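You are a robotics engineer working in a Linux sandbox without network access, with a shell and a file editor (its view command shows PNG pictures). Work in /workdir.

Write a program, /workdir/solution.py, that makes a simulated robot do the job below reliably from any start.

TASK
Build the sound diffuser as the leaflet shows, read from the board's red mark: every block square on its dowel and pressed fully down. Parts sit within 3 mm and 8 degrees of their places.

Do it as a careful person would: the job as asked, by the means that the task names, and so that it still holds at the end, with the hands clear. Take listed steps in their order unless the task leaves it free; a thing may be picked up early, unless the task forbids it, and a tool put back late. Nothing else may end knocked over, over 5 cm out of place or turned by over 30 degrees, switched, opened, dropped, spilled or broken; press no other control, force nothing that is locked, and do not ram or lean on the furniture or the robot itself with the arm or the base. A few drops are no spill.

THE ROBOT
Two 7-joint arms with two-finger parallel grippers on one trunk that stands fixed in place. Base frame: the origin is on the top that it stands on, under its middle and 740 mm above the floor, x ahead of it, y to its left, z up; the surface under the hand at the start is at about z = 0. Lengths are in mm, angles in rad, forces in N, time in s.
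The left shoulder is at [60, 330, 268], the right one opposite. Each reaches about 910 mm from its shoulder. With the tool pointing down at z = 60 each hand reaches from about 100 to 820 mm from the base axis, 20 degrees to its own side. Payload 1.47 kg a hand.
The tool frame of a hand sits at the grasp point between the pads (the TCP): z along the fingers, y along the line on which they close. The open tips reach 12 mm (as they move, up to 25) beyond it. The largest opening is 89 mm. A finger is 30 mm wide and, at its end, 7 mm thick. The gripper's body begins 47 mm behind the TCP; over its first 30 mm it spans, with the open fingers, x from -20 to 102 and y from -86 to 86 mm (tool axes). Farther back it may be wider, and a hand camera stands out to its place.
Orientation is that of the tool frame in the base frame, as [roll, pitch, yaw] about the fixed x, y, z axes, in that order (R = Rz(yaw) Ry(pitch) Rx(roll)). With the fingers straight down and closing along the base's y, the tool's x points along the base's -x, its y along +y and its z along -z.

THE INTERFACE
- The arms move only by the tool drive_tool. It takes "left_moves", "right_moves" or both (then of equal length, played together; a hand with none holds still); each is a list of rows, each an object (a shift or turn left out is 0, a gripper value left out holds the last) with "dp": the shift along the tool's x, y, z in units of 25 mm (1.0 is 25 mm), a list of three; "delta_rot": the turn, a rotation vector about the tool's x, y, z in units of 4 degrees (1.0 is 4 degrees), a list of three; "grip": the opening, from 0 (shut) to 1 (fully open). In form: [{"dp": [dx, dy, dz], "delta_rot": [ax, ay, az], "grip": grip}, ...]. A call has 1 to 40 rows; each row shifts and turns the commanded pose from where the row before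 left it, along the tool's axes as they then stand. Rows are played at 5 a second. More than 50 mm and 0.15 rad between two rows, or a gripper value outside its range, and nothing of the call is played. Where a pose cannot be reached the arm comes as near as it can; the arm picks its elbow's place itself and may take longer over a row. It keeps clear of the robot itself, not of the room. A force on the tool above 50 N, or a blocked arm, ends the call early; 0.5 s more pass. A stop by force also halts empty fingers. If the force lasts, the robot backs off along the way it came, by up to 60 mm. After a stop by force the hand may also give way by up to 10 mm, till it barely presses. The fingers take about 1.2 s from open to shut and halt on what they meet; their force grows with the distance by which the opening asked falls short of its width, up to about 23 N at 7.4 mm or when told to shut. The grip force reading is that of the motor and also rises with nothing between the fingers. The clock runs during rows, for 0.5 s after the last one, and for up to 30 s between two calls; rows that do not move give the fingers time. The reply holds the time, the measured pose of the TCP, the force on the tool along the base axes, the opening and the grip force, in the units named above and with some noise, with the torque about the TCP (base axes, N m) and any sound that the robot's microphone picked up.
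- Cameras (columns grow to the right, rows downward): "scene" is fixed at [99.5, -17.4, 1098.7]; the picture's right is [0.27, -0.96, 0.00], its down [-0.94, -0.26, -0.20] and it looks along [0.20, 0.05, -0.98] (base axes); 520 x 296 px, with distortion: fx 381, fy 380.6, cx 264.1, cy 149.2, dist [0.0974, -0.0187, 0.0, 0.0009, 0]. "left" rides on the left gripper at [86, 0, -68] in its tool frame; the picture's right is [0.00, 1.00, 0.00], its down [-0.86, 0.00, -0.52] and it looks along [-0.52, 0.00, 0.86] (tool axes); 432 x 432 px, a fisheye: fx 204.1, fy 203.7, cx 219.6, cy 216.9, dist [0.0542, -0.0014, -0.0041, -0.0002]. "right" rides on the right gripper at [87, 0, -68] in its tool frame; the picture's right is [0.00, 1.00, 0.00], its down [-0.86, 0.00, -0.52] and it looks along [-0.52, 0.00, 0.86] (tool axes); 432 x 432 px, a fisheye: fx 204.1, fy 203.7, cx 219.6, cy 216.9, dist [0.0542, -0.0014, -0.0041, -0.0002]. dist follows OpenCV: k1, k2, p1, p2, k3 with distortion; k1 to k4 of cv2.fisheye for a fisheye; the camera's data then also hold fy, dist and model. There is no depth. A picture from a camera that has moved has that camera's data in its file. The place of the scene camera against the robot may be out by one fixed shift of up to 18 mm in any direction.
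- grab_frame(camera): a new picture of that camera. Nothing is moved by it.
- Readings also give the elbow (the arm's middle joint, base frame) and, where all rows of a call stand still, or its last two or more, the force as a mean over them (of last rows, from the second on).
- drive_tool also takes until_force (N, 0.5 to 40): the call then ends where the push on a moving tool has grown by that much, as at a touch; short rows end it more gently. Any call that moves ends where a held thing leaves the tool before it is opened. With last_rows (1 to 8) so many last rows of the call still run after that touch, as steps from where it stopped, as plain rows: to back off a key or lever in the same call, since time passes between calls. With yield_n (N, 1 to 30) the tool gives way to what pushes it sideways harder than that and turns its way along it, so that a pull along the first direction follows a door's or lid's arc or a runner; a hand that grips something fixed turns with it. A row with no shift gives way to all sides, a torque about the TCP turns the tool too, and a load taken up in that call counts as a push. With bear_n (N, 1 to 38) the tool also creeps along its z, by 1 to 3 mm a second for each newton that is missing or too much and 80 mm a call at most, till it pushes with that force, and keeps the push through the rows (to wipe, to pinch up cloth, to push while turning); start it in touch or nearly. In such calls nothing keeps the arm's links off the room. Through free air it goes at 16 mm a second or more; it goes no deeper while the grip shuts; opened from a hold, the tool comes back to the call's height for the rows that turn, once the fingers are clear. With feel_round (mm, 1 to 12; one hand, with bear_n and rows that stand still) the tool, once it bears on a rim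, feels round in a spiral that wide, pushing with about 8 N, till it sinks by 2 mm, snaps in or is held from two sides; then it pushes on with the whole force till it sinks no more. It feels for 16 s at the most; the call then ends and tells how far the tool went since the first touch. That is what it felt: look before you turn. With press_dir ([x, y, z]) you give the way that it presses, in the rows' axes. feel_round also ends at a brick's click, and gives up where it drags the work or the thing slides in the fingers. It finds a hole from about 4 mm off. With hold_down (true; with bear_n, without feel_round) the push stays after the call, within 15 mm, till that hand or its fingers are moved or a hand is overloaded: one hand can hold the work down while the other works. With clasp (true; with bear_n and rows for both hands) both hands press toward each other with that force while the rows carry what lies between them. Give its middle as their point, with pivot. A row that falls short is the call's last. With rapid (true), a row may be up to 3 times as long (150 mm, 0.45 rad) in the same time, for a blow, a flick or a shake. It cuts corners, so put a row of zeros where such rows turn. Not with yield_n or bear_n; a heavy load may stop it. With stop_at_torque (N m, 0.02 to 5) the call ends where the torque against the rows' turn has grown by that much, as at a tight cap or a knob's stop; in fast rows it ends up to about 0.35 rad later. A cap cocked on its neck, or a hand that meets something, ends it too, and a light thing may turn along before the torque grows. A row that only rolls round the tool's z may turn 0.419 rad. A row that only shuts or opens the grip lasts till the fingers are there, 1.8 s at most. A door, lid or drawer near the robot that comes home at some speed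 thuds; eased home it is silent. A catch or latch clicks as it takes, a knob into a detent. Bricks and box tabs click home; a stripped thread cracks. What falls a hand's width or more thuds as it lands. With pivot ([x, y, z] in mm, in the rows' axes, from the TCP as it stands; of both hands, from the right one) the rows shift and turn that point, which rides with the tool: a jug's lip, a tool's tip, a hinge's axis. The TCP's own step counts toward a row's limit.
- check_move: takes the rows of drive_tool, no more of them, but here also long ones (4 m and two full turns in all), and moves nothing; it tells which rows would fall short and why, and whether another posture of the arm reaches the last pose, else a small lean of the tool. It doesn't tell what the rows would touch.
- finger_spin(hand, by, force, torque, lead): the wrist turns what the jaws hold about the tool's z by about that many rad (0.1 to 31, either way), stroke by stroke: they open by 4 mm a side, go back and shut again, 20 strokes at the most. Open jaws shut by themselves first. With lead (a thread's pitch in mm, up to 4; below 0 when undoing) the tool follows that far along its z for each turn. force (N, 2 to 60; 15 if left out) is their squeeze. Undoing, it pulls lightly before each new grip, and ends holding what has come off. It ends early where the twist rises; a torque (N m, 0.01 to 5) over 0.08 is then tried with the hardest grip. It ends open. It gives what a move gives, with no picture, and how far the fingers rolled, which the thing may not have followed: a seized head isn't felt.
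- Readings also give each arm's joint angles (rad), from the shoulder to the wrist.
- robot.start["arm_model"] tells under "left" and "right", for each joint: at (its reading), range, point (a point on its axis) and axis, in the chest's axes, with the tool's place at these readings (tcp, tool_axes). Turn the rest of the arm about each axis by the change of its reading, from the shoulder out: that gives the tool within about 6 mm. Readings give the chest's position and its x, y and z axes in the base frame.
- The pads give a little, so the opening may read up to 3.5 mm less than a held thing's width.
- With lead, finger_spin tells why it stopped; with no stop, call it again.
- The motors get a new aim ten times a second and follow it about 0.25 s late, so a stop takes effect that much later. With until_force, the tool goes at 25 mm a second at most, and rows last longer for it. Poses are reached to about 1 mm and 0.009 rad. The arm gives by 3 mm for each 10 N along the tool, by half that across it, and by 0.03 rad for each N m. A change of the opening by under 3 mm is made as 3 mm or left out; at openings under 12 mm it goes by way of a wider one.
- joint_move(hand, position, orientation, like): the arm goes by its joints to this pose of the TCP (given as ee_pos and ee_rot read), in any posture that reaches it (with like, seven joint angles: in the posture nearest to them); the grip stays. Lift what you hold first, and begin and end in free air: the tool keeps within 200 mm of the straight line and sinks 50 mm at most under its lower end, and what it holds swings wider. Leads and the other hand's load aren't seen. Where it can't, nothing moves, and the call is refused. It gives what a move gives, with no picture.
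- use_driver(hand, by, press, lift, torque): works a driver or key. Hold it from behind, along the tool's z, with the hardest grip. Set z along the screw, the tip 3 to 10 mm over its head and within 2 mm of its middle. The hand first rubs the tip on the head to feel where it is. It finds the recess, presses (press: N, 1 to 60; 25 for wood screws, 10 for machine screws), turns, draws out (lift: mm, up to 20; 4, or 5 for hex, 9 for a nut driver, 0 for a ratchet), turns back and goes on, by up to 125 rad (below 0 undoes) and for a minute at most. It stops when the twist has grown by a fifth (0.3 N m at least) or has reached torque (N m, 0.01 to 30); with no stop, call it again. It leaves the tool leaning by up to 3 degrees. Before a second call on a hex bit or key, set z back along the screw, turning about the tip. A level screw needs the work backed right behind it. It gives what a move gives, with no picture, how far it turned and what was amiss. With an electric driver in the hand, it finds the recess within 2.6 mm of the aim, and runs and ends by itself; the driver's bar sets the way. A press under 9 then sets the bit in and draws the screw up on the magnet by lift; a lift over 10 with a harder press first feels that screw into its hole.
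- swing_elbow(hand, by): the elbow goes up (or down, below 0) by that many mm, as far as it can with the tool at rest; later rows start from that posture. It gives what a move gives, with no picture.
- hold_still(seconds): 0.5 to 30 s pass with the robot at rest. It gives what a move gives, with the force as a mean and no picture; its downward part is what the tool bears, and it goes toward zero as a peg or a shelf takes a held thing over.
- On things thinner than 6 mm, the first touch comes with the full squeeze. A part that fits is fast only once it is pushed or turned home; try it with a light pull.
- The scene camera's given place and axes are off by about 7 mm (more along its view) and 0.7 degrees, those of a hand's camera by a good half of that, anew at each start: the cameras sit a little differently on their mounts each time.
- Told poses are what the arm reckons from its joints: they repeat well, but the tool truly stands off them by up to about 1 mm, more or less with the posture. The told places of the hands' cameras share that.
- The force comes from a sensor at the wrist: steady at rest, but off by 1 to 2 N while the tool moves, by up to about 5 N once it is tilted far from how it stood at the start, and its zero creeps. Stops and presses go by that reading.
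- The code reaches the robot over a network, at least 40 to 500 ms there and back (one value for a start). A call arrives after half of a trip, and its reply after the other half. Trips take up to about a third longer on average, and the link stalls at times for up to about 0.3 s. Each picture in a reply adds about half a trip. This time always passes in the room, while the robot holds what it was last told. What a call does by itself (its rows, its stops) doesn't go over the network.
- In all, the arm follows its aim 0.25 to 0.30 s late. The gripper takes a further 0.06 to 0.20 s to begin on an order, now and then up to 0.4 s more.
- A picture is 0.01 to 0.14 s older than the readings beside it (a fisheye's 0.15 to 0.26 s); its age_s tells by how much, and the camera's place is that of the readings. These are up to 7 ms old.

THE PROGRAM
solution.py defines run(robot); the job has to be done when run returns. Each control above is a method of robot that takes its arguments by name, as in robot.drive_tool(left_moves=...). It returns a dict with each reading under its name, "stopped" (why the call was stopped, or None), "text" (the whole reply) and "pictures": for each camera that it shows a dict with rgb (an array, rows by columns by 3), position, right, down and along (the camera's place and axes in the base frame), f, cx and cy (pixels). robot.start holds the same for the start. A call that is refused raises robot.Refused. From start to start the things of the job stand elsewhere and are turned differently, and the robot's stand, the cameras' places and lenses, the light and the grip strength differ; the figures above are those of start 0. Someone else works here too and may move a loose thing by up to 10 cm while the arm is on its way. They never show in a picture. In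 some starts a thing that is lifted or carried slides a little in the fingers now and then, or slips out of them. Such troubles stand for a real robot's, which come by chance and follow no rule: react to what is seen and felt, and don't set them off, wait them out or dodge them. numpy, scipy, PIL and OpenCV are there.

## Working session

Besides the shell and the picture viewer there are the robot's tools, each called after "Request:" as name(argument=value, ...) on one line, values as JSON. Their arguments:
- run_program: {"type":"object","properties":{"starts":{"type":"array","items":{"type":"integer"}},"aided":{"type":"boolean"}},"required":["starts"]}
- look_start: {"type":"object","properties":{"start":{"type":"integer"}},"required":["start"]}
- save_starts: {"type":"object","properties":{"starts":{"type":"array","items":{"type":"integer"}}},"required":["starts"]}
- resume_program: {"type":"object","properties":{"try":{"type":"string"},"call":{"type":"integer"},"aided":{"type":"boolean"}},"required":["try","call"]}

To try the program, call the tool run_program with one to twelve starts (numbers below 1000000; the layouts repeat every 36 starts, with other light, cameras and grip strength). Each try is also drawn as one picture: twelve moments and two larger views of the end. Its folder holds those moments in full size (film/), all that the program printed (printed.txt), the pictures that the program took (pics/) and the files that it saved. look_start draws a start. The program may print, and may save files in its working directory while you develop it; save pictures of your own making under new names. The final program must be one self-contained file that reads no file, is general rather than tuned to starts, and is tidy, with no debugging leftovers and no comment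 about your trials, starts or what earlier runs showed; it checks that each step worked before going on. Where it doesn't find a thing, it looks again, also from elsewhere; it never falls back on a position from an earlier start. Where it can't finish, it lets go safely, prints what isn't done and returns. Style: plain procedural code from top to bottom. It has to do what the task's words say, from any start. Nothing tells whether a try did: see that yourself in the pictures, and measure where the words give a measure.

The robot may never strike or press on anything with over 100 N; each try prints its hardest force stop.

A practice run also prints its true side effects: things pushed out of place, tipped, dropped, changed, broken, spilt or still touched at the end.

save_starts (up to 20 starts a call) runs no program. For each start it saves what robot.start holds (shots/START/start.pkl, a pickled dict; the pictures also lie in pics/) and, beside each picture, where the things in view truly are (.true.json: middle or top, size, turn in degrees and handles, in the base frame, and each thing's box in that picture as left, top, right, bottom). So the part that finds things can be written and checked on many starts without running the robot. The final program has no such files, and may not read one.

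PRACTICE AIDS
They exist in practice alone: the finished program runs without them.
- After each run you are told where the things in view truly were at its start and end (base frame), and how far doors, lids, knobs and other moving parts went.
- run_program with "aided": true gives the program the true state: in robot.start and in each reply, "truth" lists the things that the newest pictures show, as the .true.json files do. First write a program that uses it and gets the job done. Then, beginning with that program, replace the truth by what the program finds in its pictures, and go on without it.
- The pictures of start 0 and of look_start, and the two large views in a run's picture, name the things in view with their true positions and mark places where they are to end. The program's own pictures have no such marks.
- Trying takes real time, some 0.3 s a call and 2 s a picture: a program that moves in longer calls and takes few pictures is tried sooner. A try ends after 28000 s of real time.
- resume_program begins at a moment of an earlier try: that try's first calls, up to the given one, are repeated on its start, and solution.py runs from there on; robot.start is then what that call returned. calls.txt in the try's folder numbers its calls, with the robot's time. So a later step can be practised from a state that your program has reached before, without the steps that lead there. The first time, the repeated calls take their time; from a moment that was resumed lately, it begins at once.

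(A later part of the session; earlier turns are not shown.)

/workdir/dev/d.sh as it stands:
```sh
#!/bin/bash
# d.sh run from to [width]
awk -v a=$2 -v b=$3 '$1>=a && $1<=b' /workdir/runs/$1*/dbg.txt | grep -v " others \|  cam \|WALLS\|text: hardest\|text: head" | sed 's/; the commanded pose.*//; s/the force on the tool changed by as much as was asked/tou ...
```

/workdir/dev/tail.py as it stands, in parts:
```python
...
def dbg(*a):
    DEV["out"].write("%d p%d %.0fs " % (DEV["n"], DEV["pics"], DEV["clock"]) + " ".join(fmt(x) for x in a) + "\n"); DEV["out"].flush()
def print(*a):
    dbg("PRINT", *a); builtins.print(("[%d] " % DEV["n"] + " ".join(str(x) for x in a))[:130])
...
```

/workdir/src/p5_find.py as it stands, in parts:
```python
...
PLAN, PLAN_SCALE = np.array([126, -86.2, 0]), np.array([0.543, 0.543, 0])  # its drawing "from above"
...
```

```bash
cd /workdir; dev/d.sh 025_start1035 135 163 190 | grep -v "text: every" | tail -14;  dev/d.sh 025_start1035 550 556 190; cat > dev/q32.py <<'E'
import glob,re,numpy as np,collections
R=[]
for f in sorted(glob.glob('/workdir/runs/02*/dbg.txt')):
    cur=None
    for l in open(f):
        m=re.match(r'(\d+) .* PLAN (\w+) \[(.*?)\] (\w+) (\S+) \[(.*?)\] cost (\S+) to (\w+)',l)
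        if m:
            g=np.array(m[6].split(),float); cur=dict(run=f.split('/')[3],n=m[1],col=m[2],lean=float(m[5]),slide=abs(g[:2]).max(),z=abs(g[2]),to=m[8],out='none'); R.append(cur)
        elif cur and 'PULL' in l: cur['out']='ok'
        elif cur and 'PRINT' in l:
            if cur['out']=='ok' and ('way up' in l or 'left the tool' in l or 'slipped' in l): cur['out']='slip'
            elif cur['out']=='ok' and 'reach the table' in l: cur['out']='early'
            elif cur['out']=='ok' and 'free way' in l: cur['out']='noway'
            cur=None
C=collections.defaultdict(collections.Counter)
for r in R:
    if r['out']!='none': C[(0 if r['slide']<1 else 1 if r['slide']<16 else 2, r['to']=='None')][r['out']]+=1
for k in sorted(C): print(k,dict(C[k]))
for r in R:
    if r['out'] in('early','noway') or (r['out']=='slip' and r['slide']>1): print(*r.values())
E
python3 dev/q32.py
```

```text
151 p33 242s refit beige [162.31 -326.49] d [-1.66 0.58] 0.00 support 0.85 53 true [1.65 -1.53 -1.15]
152 p33 247s move right [183.40 -304.89 69.49] err [-0.30 -0.51 0.31] [-0.06 -0.05 -0.03] F (0.10 0.20 -0.60) False
154 p34 248s refit beige [161.98 -328.85] d [-0.33 -2.37] 1.50 support 0.71 42 true [0.07 -0.12 -0.05]
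155 p34 250s move right [182.50 -306.71 34.49] err [0.40 1.01 -0.19] [-0.18 0.07 -0.03] F (0.20 0.30 -0.40) False
156 p34 251s closed 37.10 (0.00 0.40 0.10)
157 p34 253s   text: stopped in row 6 (right hand): touch
157 p34 253s move right [182.80 -305.70 41.40] err [-0.50 -0.50 -1.90] [0.04 -0.04 0.11] F (-0.10 0.30 -0.80) True
157 p34 253s PULL 1.90 0.40
158 p34 256s move right [182.30 -306.20 184.37] err [0.50 0.40 -0.47] [-0.09 0.16 -0.33] F (-0.20 0.10 -0.80) False
159 p34 258s travel right [335.10 -362.75 184.49] [-0.08 -0.08 0.02 2.26 -0.07 1.56 -0.11] dq 0.03 None
161 p35 259s grip d [7.46 0.30 4.88] [0.00 12.49 0.01] (0.53 30) 30
162 p35 266s   text: stopped in row 11 (right hand): touch
162 p35 266s move right [338.04 -362.23 32.01] err [-0.14 0.43 12.69] [-0.14 -0.11 -0.12] F (-0.20 0.00 -0.60) True
162 p35 266s PRINT Setback: the beige block didn't reach the table
550 p114 928s travel right [374.24 -297.05 219.73] [0.07 0.16 0.05 1.92 -0.01 1.84 -0.26] dq 0.06 None
551 p114 929s travel right [349.84 -332.24 213.36] [0.03 0.18 0.01 1.96 -0.05 1.89 -0.18] dq 0.05 None
552 p114 931s travel right [323.05 -363.62 210.58] [-0.00 0.20 -0.03 2.00 -0.10 1.95 -0.10] dq 0.05 None
554 p115 932s grip d [0.63 0.59 0.43] [0.00 -0.80 0.03] (0.95 40) 1
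555 p115 935s   text: stopped in row 5 (right hand): the held thing left the tool
555 p115 935s move right [323.11 -363.03 56.76] err [-0.21 -0.67 83.54] [0.05 0.50 0.02] F (-0.10 -0.70 -0.70) True
555 p115 935s PRINT Setback: the teal block didn't reach the table
(0, False) {'ok': 471, 'slip': 6}
(0, True) {'ok': 39, 'slip': 2}
(1, False) {'ok': 87, 'slip': 4}
(1, True) {'ok': 45, 'slip': 1}
(2, True) {'ok': 32, 'slip': 2, 'early': 3}
021_start92 100 beige 12.0 2.97 21.86 1 slip
021_start92 678 grey 12.0 2.97 59.36 0 slip
022_start94 755 teal 32.14 18.1 33.08 None slip
022_start98 983 brown 19.7 13.41 42.4 None slip
022_start98 1334 brown 20.49 19.41 42.4 None slip
023_start103 1129 grey 20.39 19.41 54.9 None early
023_start106 168 beige 12.0 2.97 21.86 1 slip
023_start107 492 teal 12.0 2.97 34.36 17 slip
025_start1035 146 beige 35.0 30.19 19.49 None early
025_start1035 526 teal 32.2 18.1 33.08 None early
```

```bash
cd /workdir && ls; ls dev src; cat dev/build.py; wc -l src/*
```

```text
dev
pics
runs
shots
solution.py
src
start0
v
dev:
a1.py
a2.py
a3.py
a4.py
a5.py
a6.py
a7.py
ba0.py
ba1.pkl
ba1.py
ba2.py
base.py
build.py
ch1.py
col1.py
d.sh
e1.py
e2.py
e3.py
e4.py
e5.py
e_a.py
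e_b.py
e_c.py
e_d.py
e_e.py
e_f.py
ed.py
ends.py
exp_head.py
f1.py
f2.py
f3.py
jm.npy
job55.pkl
job55b.pkl
kin0.py
kin1.py
ld.py
leaf1.py
leaf2.py
m.py
meas.py
mont.py
off.py
offall.sh
pl1.py
press.pkl
q1.py
q10.py
q11.py
q12.py
q13.py
q14.py
q15.py
q16.py
q17.py
q18.py
q19.py
q2.py
q20.py
q21.py
q22.py
q23.py
q24.py
q25.py
q26.py
q27.py
q28.py
q29.py
q3.py
q30.py
q31.py
q32.py
q4.py
q5.py
q6.py
q7.py
q8.py
q9.py
rp.py
self.pkl
sights.pkl
survey_tail.py
t2.py
t_ik.py
tail.py
worlds.pkl

src:
p1_geom.py
p2_arm.py
p3_cam.py
p4_fit.py
p5_find.py
p6_plan.py
p7_act.py
p8_stock.py
p9_main.py
import glob,re,sys
def text(dev):
    s=''.join(open(f).read() for f in sorted(glob.glob('/workdir/src/p?_*.py')))
    if dev: return re.sub(r'(?m)^(\s*)#: ',r'\1',s)+open('/workdir/dev/tail.py').read()
    return re.sub(r'(?m)^ *#: .*\n','',s)
if __name__=='__main__':
    s=text(sys.argv[1]=='dev'); compile(s,'solution.py','exec'); open('/workdir/solution.py','w').write(s); print(len(s.split('\n')),'lines')
   84 src/p1_geom.py
   95 src/p2_arm.py
  111 src/p3_cam.py
  142 src/p4_fit.py
  194 src/p5_find.py
  291 src/p6_plan.py
  115 src/p7_act.py
  154 src/p8_stock.py
  352 src/p9_main.py
 1538 total
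```

```bash
cd /workdir && python3 dev/build.py final && cmp solution.py /tmp/solution_024.py && echo same; cat src/p7_act.py src/p9_main.py
```

```text
1512 lines
same
# ---------------------------------------------------------------- moving and looking
# A step that doesn't work raises a RuntimeError; the main loop then frees the hand and looks afresh.

def require(condition, trouble):
    if not condition:
        raise RuntimeError(trouble)


def hand_pose(job, hand):
    return told_pose(job["reading"], hand)


def drive(job, hand, rows, **options):
    job["reading"] = job["robot"].drive_tool(**{hand + "_moves": rows}, **options)
    job["snaps"] += "snap" in (job["reading"].get("heard") or "")


def set_opening(job, hand, opening):
    if abs(job["reading"][hand + "_opening"] - opening) > 2:
        drive(job, hand, [{"grip": opening / 88.7}])


def rows_between(start, end, step):
    way, spin = end[:3, 3] - start[:3, 3], rotvec(inv(start) @ end)
    count = int(max(norm(way) / step, norm(spin) / 0.05)) + 3
    axes = [(start @ twist([0, 0, 0, *spin * k / count]))[:3, :3] for k in range(count)]
    return [{"dp": (way @ a / count / 25).tolist(), "delta_rot": (spin / count / np.radians(4)).tolist()}
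            for a in axes]


def move(job, hand, goals, step=20, **options):
    """Moves the tool in straight lines through the goal poses. Tells whether nothing stopped it."""
    lag = inv(hand_pose(job, hand)) @ job["aim"][hand]
    aims = [job["aim"][hand]] + [goal @ lag for goal in goals]
    rows = [row for a, b in zip(aims, aims[1:]) for row in rows_between(a, b, step)]
    drive(job, hand, rows, **options)
    job["aim"][hand] = hand_pose(job, hand) if job["reading"]["stopped"] else aims[-1]
    #: dbg("move", hand, goals[-1][:3, 3], "err", hand_pose(job, hand)[:3, 3] - goals[-1][:3, 3], np.degrees(rotvec(hand_pose(job, hand) @ inv(goals[-1]))), "F", job["reading"][hand + "_contact_force"], bool(job["reading"]["stopped"]))
    return not job["reading"]["stopped"]


def bear_down(job, hand, force, **options):
    """Pushes straight down with this force."""
    down = -hand_pose(job, hand)[2, :3]
    #: before = hand_pose(job, hand)
    drive(job, hand, [{"dp": [0, 0, 0]}] * 8, bear_n=force, press_dir=down.tolist(), **options)
    job["aim"][hand] = hand_pose(job, hand)
    #: dbg("bear", force, (inv(before) @ hand_pose(job, hand))[:3, 3], "F", job["reading"][hand + "_contact_force"], job["reading"][hand + "_wrist_torque"])


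def is_loaded(job, hand):
    return job["held"] is not None and hand == job["holder"]


def hand_shape(job, hand):
    """The gripper and its load as balls in the tool frame."""
    shape = gripper_shape(job["reading"][hand + "_opening"])
    return np.vstack([shape, load_shape(job["held"], job["grip"])]) if is_loaded(job, hand) else shape


def rise(job, hand):
    """Lifts the hand straight up till it and its load are over everything on the table."""
    way = CARRY_HEIGHT - lowest(hand_pose(job, hand), hand_shape(job, hand))
    if way > 3:
        require(move(job, hand, [shift(z=way) @ hand_pose(job, hand)]), f"the {hand} hand stopped on its way up")


def travel(job, hand, q):
    """Brings the arm to these joint angles through free air. Tells whether it got there as planned."""
    if np.abs(q - joints(job, hand)).max() < 0.07:
        return True
    world = surroundings(job, hand, joints(job, OTHER[hand]))
    route = plan_route(world, hand, joints(job, hand), q, hand_shape(job, hand))
    for via in [via for a, b in zip(route, route[1:]) for via in legs(hand, a, b, is_loaded(job, hand))]:
        pose = tool_pose(hand, via)
        angles = Rotation.from_matrix(pose[:3, :3]).as_euler("xyz")
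        try:
            job["reading"] = job["robot"].joint_move(hand=hand, position=pose[:3, 3].tolist(),
                                                     orientation=angles.tolist(), like=via.tolist())
        except job["robot"].Refused:
            return False
        job["aim"][hand] = hand_pose(job, hand) if job["reading"]["stopped"] else pose
        #: dbg("travel", hand, pose[:3, 3], via, "dq", np.abs(joints(job, hand) - via).max(), job["reading"]["stopped"])
        require(not job["reading"]["stopped"], f"the {hand} arm stopped on its way: {job['reading']['stopped']}")
        if norm(arm_shapes(hand, via)[3] - arm_shapes(hand, joints(job, hand))[3], axis=1).max() > 50:
            return False
    #: if not route: dbg("NO ROUTE", hand, joints(job, hand), q)
    return bool(route)


def take_turn(job, hand):
    """Moves the other arm out of this hand's way."""
    require(travel(job, OTHER[hand], job["rest"][OTHER[hand]]), f"the {OTHER[hand]} arm can't make way")
    job["busy"] = hand


def look(job, hand):
    """A new picture from this hand's camera, taken once the arm has settled."""
    job["reading"] = job["robot"].hold_still(seconds=0.5)
    picture = job["robot"].grab_frame(camera=hand)["pictures"][hand]
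    body = [link for h in HANDS for link in arm_shapes(h, joints(job, h))]
    body += [moved(hand_pose(job, h), hand_shape(job, h)) for h in HANDS]
    return make_view(job["cameras"][hand], picture, hand_pose(job, hand), np.vstack(body))


def look_from(job, hand, pose):
    """A list with the picture from this pose of the tool; it is empty if the arm has no room there."""
    world = surroundings(job, hand, job["rest"][OTHER[hand]])
    q = clear_posture(world, hand, pose, hand_shape(job, hand))
    if q is None:
        return []
    take_turn(job, hand)
    return [look(job, hand)] if travel(job, hand, q) else []


# ---------------------------------------------------------------- handling a block

TOUCH, FEEL, PRESSES = 4, 9, (26, 36)  # forces, in N


def holds_block(job, hand):
    return abs(job["reading"][hand + "_opening"] - WIDTH + 1) < 3


def let_go(job, hand):
    """Opens the fingers and notes where the block stands."""
    block, job["held"] = job["held"], None
    block["pose"] = hand_pose(job, hand) @ inv(job["grip"])
    job["blocks"].append(block)
    set_opening(job, hand, OPENING)


def confirm(job, block, views):
    """Measures the block anew, and checks that it and its neighbours are still there."""
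    #: before = block["pose"].copy()
    fit([block], views, things(job), ON_TABLE, (4, 3, 2, 1.5))
    share, count = support(block, views, things(job))
    #: dbg("refit", block["colour"], block["pose"][:2, 3], "d", block["pose"][:2, 3] - before[:2, 3], np.degrees(yaw_of(inv(before) @ block["pose"])), "support", share, count, "true", dbg_true(block, views[0]["tool"]))
    require(share > 0.45 or count < 8, f"the {block['colour']} block isn't where it was")
    if block["moves"] and upright(block):
        require(upright(with_hole_below(block, views, [])), f"the {block['colour']} block stands on its head")
    for other in neighbours(job, block, 90):
        seen, rest = dict(other), all_but(other, things(job))
        fit([seen], views, rest, ON_TABLE, (4, 3, 2))
        share, count = support(seen, views, rest)
        #: dbg("others", other["colour"], share, count)
        require(share > 0.25 or count < 50, f"a {other['colour']} block isn't where it was")


def reach_for(job, plan):
    """Brings the open fingers round the block. Tells whether the arm could get there."""
    hand, block, grip = plan["hand"], plan["block"], plan["grip"]
    take_turn(job, hand)
    set_opening(job, hand, OPENING)
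    if not travel(job, hand, plan["pick"]["empty"]):
        return False
    rows = rows_between(hand_pose(job, hand), block["pose"] @ grip, 10)
    if "fall short" in job["robot"].check_move(**{hand + "_moves": rows})["text"]:
        return False
    for height in (GRIP_DEPTH + 15, 0):
        confirm(job, block, [look(job, hand)])
        require(move(job, hand, [raised(block["pose"] @ grip, height)], until_force=TOUCH),
                "the hand met something on its way down")
    return norm((inv(block["pose"] @ grip) @ hand_pose(job, hand))[:3, 3]) < 3


def lift(job, plan):
    """Grips the block and tries it with a light pull. Tells whether it came up rather than being fast on a dowel."""
    hand, block = plan["hand"], plan["block"]
    unloaded = job["reading"][hand + "_contact_force"][2]
    set_opening(job, hand, 0)
    #: dbg("closed", job["reading"][hand + "_opening"], job["reading"][hand + "_contact_force"])
    require(holds_block(job, hand), f"the fingers missed the {block['colour']} block")
    x, _, z = (inv(block["pose"] @ plan["grip"]) @ hand_pose(job, hand))[:3, 3]
    job.update(held=block, holder=hand, grip=plan["grip"] @ shift(x, 0, z), blocks=all_but(block, job["blocks"]))
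    block["moves"] += 1
    goal = shift(z=7) @ hand_pose(job, hand)
    move(job, hand, [goal], 2, until_force=TOUCH)
    #: dbg("PULL", (goal - hand_pose(job, hand))[2, 3], unloaded - job["reading"][hand + "_contact_force"][2])
    if (goal - hand_pose(job, hand))[2, 3] > 4 or unloaded - job["reading"][hand + "_contact_force"][2] > 2.5:
        seats = [k for k in free_dowels(job, block["colour"]) if norm((seat(job, block, k) - block["pose"])[:3, 3]) < 4]
        gripped = holds_block(job, hand)
        let_go(job, hand)
        require(gripped and seats, f"the {block['colour']} block didn't come up")
        block.update(dowel=seats[0], pose=seat(job, block, seats[0]), fast=True)
    rise(job, hand)
    return not block["fast"]


def measure_grip(job, hand):
    """Takes a picture and finds in it how the held block sits in the fingers."""
    view = look(job, hand)
    require(holds_block(job, hand), f"the {job['held']['colour']} block slipped from the fingers")
    views = [dict(view, tool=np.eye(4), open=np.ones_like(view["open"]))]
    found = []
    for slip, swing in itertools.product((0, 3, 6, 10, 15, 20), (0, 0.1, -0.1, 0.22, -0.22)):
        if not found or found[0][0] < 0.8:
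            slide = shift(*[0, 0, 12] - slip * view["tool"][2, :3]) @ turn("y", swing) @ shift(z=-12)
            block = dict(job["held"], pose=slide @ inv(job["grip"]))
            fit([block], views, [], IN_FINGERS)
            found.append((support(block, views, [])[0] - 0.004 * norm((job["grip"] @ block["pose"])[:3, 3]), block))
    block = max(found, key=lambda entry: entry[0])[1]
    #: dbg("grip", "d", block["pose"][:3, 3] - inv(job["grip"])[:3, 3], np.degrees(rotvec(block["pose"] @ job["grip"])), support(block, views, []), len(found))
    job["grip"] = inv(block["pose"])
    #: job["held"]["pose"] = view["tool"] @ block["pose"]
    return view


def sight(job, view):
    """Measures the board anew in a picture from close above."""
    #: board = job["board"]; before = board["pose"].copy()
    share = fit_board(job, [view], (6, 4, 3, 2, 1.5))
    #: dbg("board d", board["pose"][:3, 3] - before[:3, 3], np.degrees(yaw_of(inv(before) @ board["pose"])), share, "true block", job["held"] and dbg_true(job["held"], view["tool"]), "board", dbg_true(board, view["tool"]))
    require(share > 0.5, "the board isn't where it was")


def way_in(job, dowel):
    """Shifts from a block's seat that lead down past its neighbours' upper edges with a little room."""
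    away = {DOWEL_LENGTH: np.zeros(2)}
    for block in placed(job):
        step, height = (DOWELS[dowel] - DOWELS[block["dowel"]])[:2] / 38, HEIGHTS[block["colour"]]
        if norm(step) < 1.5:
            away[height] = away.get(height, 0) + step / norm(step) ** 2
    return [shift(*0.6 * np.clip(away[height], -1, 1), height + over)
            for height in sorted(away, reverse=True) for over in (4, -4)] + [shift(z=-4)]


def thread_on(job, hand, goal, way):
    """Lowers the held block along the way to its goal on the board. Tells whether it got down onto its dowel.

    Where it comes to rest on a rim, the hand first gives way sideways, and then feels round.
    """
    board = job["board"]["pose"]
    move(job, hand, [board @ step @ goal @ job["grip"] for step in way], until_force=TOUCH)
    deepest, stalls = np.inf, 0
    while stalls < 2:
        require(holds_block(job, hand), f"the {job['held']['colour']} block slipped from the fingers")
        height = (inv(board @ goal) @ hand_pose(job, hand) @ inv(job["grip"]))[2, 3]
        #: dbg("INSERT", job["held"]["colour"], stalls, "off", (hand_pose(job, hand) - board @ goal @ job["grip"])[:3, 3] @ turn("z", yaw_of(hand_pose(job, hand)))[:3, :3], np.degrees(rotvec(hand_pose(job, hand) @ inv(board @ goal @ job["grip"]))), [s[2, 3] - 4 for s in way[:-1:2]])
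        if height < 4:
            return True
        deepest, stalls = (height, 0) if height < deepest - 1.5 else (deepest, stalls + 1)
        if stalls < 2:
            bear_down(job, hand, FEEL, **({"feel_round": 3} if stalls else {"yield_n": 1}))
    return False


def press_home(job, hand, block):
    """Checks that the block is square on its dowel, and presses on its top with shut fingers till it snaps home.

    The arm gives way outward under a push, so the stroke slants towards its base.
    """
    pose = hand_pose(job, hand)
    tips = put(pose, lattice((-14, 0, 14), [0], [tip_reach(0)]))
    to_top = shift(*[0, 0, block["half"][2]] - tips[tips[:, 2] < tips[:, 2].min() + 2].mean(0)) @ pose
    inward = BASES[HANDS.index(hand)] - pose[:2, 3]
    stroke = np.array([*0.45 * inward / norm(inward), -1])
    over = shift(*block["pose"][:3, 3] - 8 * stroke) @ to_top
    for _ in range(2):
        if hand_pose(job, hand)[2, 3] < over[2, 3] - 3:
            move(job, hand, [shift(z=(over - pose)[2, 3]) @ pose])
    views, seen = [look(job, hand)], dict(block)
    sight(job, views[0])
    fit([seen], views, all_but(block, job["blocks"]), LEVEL)
    off = inv(block["pose"]) @ seen["pose"]
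    #: dbg("SEATED", block["colour"], "snaps", job["snaps"], off[:3, 3], np.degrees(yaw_of(off)), support(seen, views, [b for b in job["blocks"] if b is not block]), "true", dbg_true(block, np.eye(4)))
    if job["snaps"] or norm(off[:3, 3]) > 6 or abs(yaw_of(off)) > np.radians(min(1 + block["moves"], 6)):
        return
    set_opening(job, hand, 0)
    require(job["reading"][hand + "_opening"] < 5, "the fingers didn't shut over the block")
    for force in PRESSES:
        if not job["snaps"]:
            goals = [shift(*block["pose"][:3, 3] + depth * stroke) @ to_top for depth in (-5, 24)]
            move(job, hand, goals, 2.5, until_force=force)
    #: dbg("PRESSED", force, job["snaps"], (hand_pose(job, hand) - shift(*block["pose"][:3, 3]) @ to_top)[:3, 3])


def set_on_dowel(job, hand, place):
    block, board = job["held"], job["board"]
    goal = inv(board["pose"]) @ place["goal"]
    way = way_in(job, place["dowel"])
    sight(job, measure_grip(job, hand))
    job["snaps"] = 0
    for _ in range(3):
        above = board["pose"] @ shift(z=5) @ way[0] @ goal @ job["grip"]
        require(move(job, hand, [above], until_force=2 * TOUCH), "the hand met something over the board")
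        sight(job, measure_grip(job, hand))
        if thread_on(job, hand, goal, way):
            break
    else:
        raise RuntimeError(f"the {block['colour']} block doesn't go onto its dowel")
    let_go(job, hand)
    put_board(job, shift(*(block["pose"] - board["pose"] @ goal)[:2, 3]) @ board["pose"])
    block.update(dowel=place["dowel"], pose=board["pose"] @ goal)
    press_home(job, hand, block)
    block["fast"] = job["snaps"] > 0


def set_on_table(job, hand, place):
    measure_grip(job, hand)
    block, goal = job["held"], place["goal"] @ job["grip"]
    move(job, hand, [shift(z=height) @ goal for height in (5, -4)], until_force=TOUCH)
    require(hand_pose(job, hand)[2, 3] < goal[2, 3] + 5, f"the {block['colour']} block didn't reach the table")
    let_go(job, hand)
    block["pose"] = place["goal"]


def carry(job, hand, place):
    """Takes the held block to the place and leaves it there."""
    require(travel(job, hand, place["loaded"]), f"there is no free way for the {job['held']['colour']} block")
    #: dbg_drop(job, hand, place)
    if place["dowel"] is None:
        set_on_table(job, hand, place)
    else:
        set_on_dowel(job, hand, place)
    rise(job, hand)


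def back_off(job):
    """Lifts the hands clear, with open fingers unless they hold a block."""
    job["reading"] = job["robot"].hold_still(seconds=1)
    if job["held"] and not holds_block(job, job["holder"]):
        job["held"] = None
    for hand in HANDS:
        if not is_loaded(job, hand):
            set_opening(job, hand, max(OPENING, job["reading"][hand + "_opening"]))
        rise(job, hand)


def set_aside(job):
    """Sets the held block on a free part of the table."""
    hand, block = job["holder"], job["held"]
    block["moves"] += 1
    take_turn(job, hand)
    world = surroundings(job, hand, joints(job, OTHER[hand]))
    goals = standing_goals(job, block) + lying_goals(job, block)
    places = plan_setting_down(world, hand, block, job["grip"], goals)
    require(places, f"there is no room to set the {block['colour']} block down")
    carry(job, hand, min(places, key=lambda place: place["cost"]))


# ---------------------------------------------------------------- the job

HANDY = 7  # the cost up to which a block goes to its dowel without being set down for a better grip
PATIENCE = 30  # steps without a further block in place; one that fails counts as three


def cheapest(job, blocks, goals_for, limit=np.inf):
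    best = None
    for block in blocks:
        best = plan_move(job, block, goals_for(job, block), best["cost"] if best else limit) or best
    return best


def in_the_way(job, block, limit):
    """A list with a neighbour that has to go before the block can be moved under the limit; else it is empty."""
    for other in neighbours(job, block, 130):
        job = dict(job, blocks=all_but(other, job["blocks"]))
        if cheapest(job, [block], standing_goals, limit):
            return [other]
    return []


def possible_moves(job):
    """What may be done next, in the order of preference; None stands for a move that can't be made.

    Blocks that are loose on the board come first. One that is hard to take, or has fallen, is set upright
    on the table before it goes to its dowel, and one that is hemmed in has its neighbours moved away.
    """
    colour = next(colour for colour in HEIGHTS if free_dowels(job, colour))
    over_board = box(job["board"]["pose"], 105, 90, 300)
    blocks = [b for b in loose(job) if overlap(b, over_board) > 0] or [b for b in loose(job) if b["colour"] == colour]
    due = [b for b in blocks if b["colour"] == colour]
    yield cheapest(job, due, dowel_goals, HANDY)
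    yield cheapest(job, [b for b in due if b["moves"]], dowel_goals)
    aside = cheapest(job, blocks, standing_goals)
    limit = aside["cost"] - 2 if aside else np.inf
    for block in blocks if limit > HANDY - 2 else []:
        yield cheapest(job, in_the_way(job, block, limit), distant_goals, limit)
    yield aside
    yield cheapest(job, due, dowel_goals)
    yield cheapest(job, [b for b in blocks if not upright(b)], lying_goals)
    yield cheapest(job, [other for b in blocks for other in neighbours(job, b, 75)], distant_goals)


def take_step(job):
    """Moves one block."""
    for block in placed(job):
        if not block["fast"]:
            block["dowel"] = None
    plan = next(filter(None, possible_moves(job)), None)
    require(plan, "no block that is due can be taken")
    hand = plan["hand"]
    #: dbg("PLAN", plan["block"]["colour"], plan["block"]["pose"][:3, 3], hand, np.degrees(lean(plan["block"]["pose"] @ plan["grip"])), plan["grip"][:3, 3], "cost", plan["cost"], "to", plan["place"]["dowel"], plan["place"]["goal"][:3, 3])
    job["failed"][hand].append(plan["block"]["pose"] @ plan["grip"])
    if reach_for(job, plan) and lift(job, plan):
        job["failed"][hand].pop()
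        carry(job, hand, plan["place"])
    else:
        #: print("note: not taken", plan["block"]["colour"], plan["block"]["fast"])
        rise(job, hand)


def done(job):
    return sum(block["fast"] for block in job["blocks"])


def inspect(job):
    """Looks at the finished diffuser from all round; a block that isn't seen in its place no longer counts."""
    views = look_closely(job, job["board"])
    fit_board(job, views, (4, 3, 2, 1.5))
    for block in placed(job):
        share, count = support(block, views, job["blocks"])
        #: dbg("INSPECT", len(views), block["colour"], block["dowel"], share, count)
        block["fast"] = share > 0.1 or count < 30


def withdraw(job):
    """Lets go of what is still held, and moves both arms away from the work."""
    back_off(job)
    if job["held"]:
        set_aside(job)
    for hand in (OTHER[job["busy"]], job["busy"]):
        take_turn(job, hand)


def report(job):
    if done(job) == len(DOWELS):
        print("The diffuser is built: each block is pressed home on its dowel.")
    for colour in HEIGHTS:
        count = 5 - sum(block["fast"] and block["colour"] == colour for block in job["blocks"])
        if count:
            print(f"Not done: {count} of the {colour} blocks.")


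def run(robot):
    job = {"robot": robot, "reading": robot.start, "busy": "right", "held": None, "holder": None, "grip": None,
           "aim": {hand: told_pose(robot.start, hand) for hand in HANDS}, "failed": {hand: [] for hand in HANDS},
           "cameras": {hand: {"mount": MOUNT, "zoom": 1.0} for hand in HANDS},
           "snaps": 0, "surveys": 0, "fixtures": TRUNK, "clutter": KDTree(np.zeros((0, 3))),
           "board": None, "blocks": [], "pattern": None}
    note_walls(job, [look(job, hand) for hand in HANDS])
    #: DEV["job"] = job
    up_to_date, patience, most = False, PATIENCE, 0
    while done(job) < len(DOWELS) and patience > 0:
        try:
            if not up_to_date:
                back_off(job)
                take_stock(job)
            up_to_date = not job["held"]
            if job["held"]:
                set_aside(job)
            else:
                take_step(job)
            if done(job) == len(DOWELS):
                inspect(job)
        except (RuntimeError, robot.Refused) as trouble:
            print("Setback:", trouble)
            up_to_date, patience = False, patience - 2
        patience, most = (PATIENCE, done(job)) if done(job) > most else (patience - 1, most)
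    for _ in range(3):
        try:
            withdraw(job)
            break
        except (RuntimeError, robot.Refused) as trouble:
            print("Setback:", trouble)
    report(job)
```

```bash
cd /workdir && ls runs | tail -30; grep -h " grip d\|^grip d" runs/025_*/printed.txt | head -5; grep -n "def support" -A22 src/p4_fit.py; grep -n "def fit" -A45 src/p4_fit.py
```

```text
021_start89
021_start90
021_start92
022_start100
022_start101
022_start94
022_start96
022_start97
022_start98
023_start102
023_start103
023_start104
023_start105
023_start106
023_start107
024_start1008
024_start1011
024_start1014
024_start1017
024_start1020
024_start1023
024_start1026
024_start1029
024_start1032
024_start1035
024_start1038
024_start1041
025_start1017
025_start1035
025_start1038
62:def support(thing, views, others):
63-    """The share of the thing's visible edge points that the pictures bear out, and how many are visible."""
64-    hits = [np.zeros(0, bool)]
65-    for view in views:
66-        _, _, offsets, contrast = measure_edges(view, thing, others, 3)
67-        hits.append((np.abs(offsets) < 1) & (contrast > 4))
68-    hits = np.concatenate(hits)
69-    return hits.sum() / max(len(hits), 1), len(hits)
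70-
71-
72-def fit(models, views, others, slack, reaches=(5, 3, 2, 1.5, 1.5), cameras=()):
73-    """Moves the things, and the mounts of the given cameras, till their edges lie on the pictures' edges."""
74-    spread = np.concatenate([slack] * len(models) + [CAMERA_SLACK] * len(cameras))
75-    first = {id(camera): 6 * len(models) + 7 * k for k, camera in enumerate(cameras)}
76-    gone = np.zeros(len(spread))
77-    for reach in reaches:
78-        matrix, pull = np.diag(spread ** -2.0), -gone / spread ** 2
79-        for (k, thing), view in itertools.product(enumerate(models), views):
80-            points, normals, offsets, contrast = measure_edges(view, thing, others, reach)
81-            pixels, eye = project(view, points), camera_pose(view)
82-            slope = np.column_stack([((project(view, points + d) - pixels) * normals).sum(1) for d in np.eye(3)])
83-            rows = [slope, np.cross(points - thing["pose"][:3, 3], slope)]
84-            columns = list(range(6 * k, 6 * k + 6))
72:def fit(models, views, others, slack, reaches=(5, 3, 2, 1.5, 1.5), cameras=()):
73-    """Moves the things, and the mounts of the given cameras, till their edges lie on the pictures' edges."""
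74-    spread = np.concatenate([slack] * len(models) + [CAMERA_SLACK] * len(cameras))
75-    first = {id(camera): 6 * len(models) + 7 * k for k, camera in enumerate(cameras)}
76-    gone = np.zeros(len(spread))
77-    for reach in reaches:
78-        matrix, pull = np.diag(spread ** -2.0), -gone / spread ** 2
79-        for (k, thing), view in itertools.product(enumerate(models), views):
80-            points, normals, offsets, contrast = measure_edges(view, thing, others, reach)
81-            pixels, eye = project(view, points), camera_pose(view)
82-            slope = np.column_stack([((project(view, points + d) - pixels) * normals).sum(1) for d in np.eye(3)])
83-            rows = [slope, np.cross(points - thing["pose"][:3, 3], slope)]
84-            columns = list(range(6 * k, 6 * k + 6))
85-            if id(view["camera"]) in first:
86-                zoom = ((pixels - [view["lens"]["cx"], view["lens"]["cy"]]) * normals).sum(1)
87-                rows += [-slope @ eye[:3, :3], -np.cross(points - eye[:3, 3], slope) @ eye[:3, :3], zoom]
88-                columns += range(first[id(view["camera"])], first[id(view["camera"])] + 7)
89-            rows = np.column_stack(rows)
90-            weights = ramp(contrast, 3, 12) / (1 + (3 * offsets / reach) ** 2) ** 2
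91-            matrix[np.ix_(columns, columns)] += rows.T @ (rows * weights[:, None])
92-            pull[columns] += rows.T @ (offsets * weights)
93-        step = np.linalg.solve(matrix, pull)
94-        gone += step
95-        for thing, change in zip(models, step[:6 * len(models)].reshape(-1, 6)):
96-            middle = thing["pose"][:3, 3]
97-            thing["pose"] = shift(*middle) @ twist(change) @ shift(*-middle) @ thing["pose"]
98-        for camera, change in zip(cameras, step[6 * len(models):].reshape(-1, 7)):
99-            camera.update(mount=camera["mount"] @ twist(change[:6]), zoom=camera["zoom"] * (1 + change[6]))
100-
101-
102-def likeness(thing, poses, views):
103-    """How well the thing's edges and colour would suit the pictures at each of many poses, from 0 to 1."""
104-    inside = lattice(*[(-0.6, 0, 0.6)] * 3) * thing["half"]
105-    sums = np.zeros((4, len(poses)))
106-    for view in views:
107-        pixels, along, facing = edges_in_view(view, thing["edges"][::2], poses)
108-        found = sample(view["directions"], pixels)
109-        agreement = found[..., 0] * (2 * along[..., 0] ** 2 - 1) + found[..., 1] * 2 * along.prod(-1)
110-        weights = facing * sample(view["open"], pixels)
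111-        pixels = project(view, put(poses, inside))
112-        shown = sample(view["open"], pixels)
113-        colour = sample(view[thing["colour"]], pixels)
114-        sums += [(agreement * weights).sum(1), weights.sum(1), (colour * shown).sum(1), shown.sum(1)]
115-    return np.maximum(sums[0] / (sums[1] + 5), 0) * sums[2] / (sums[3] + 1)
116-
117-
```

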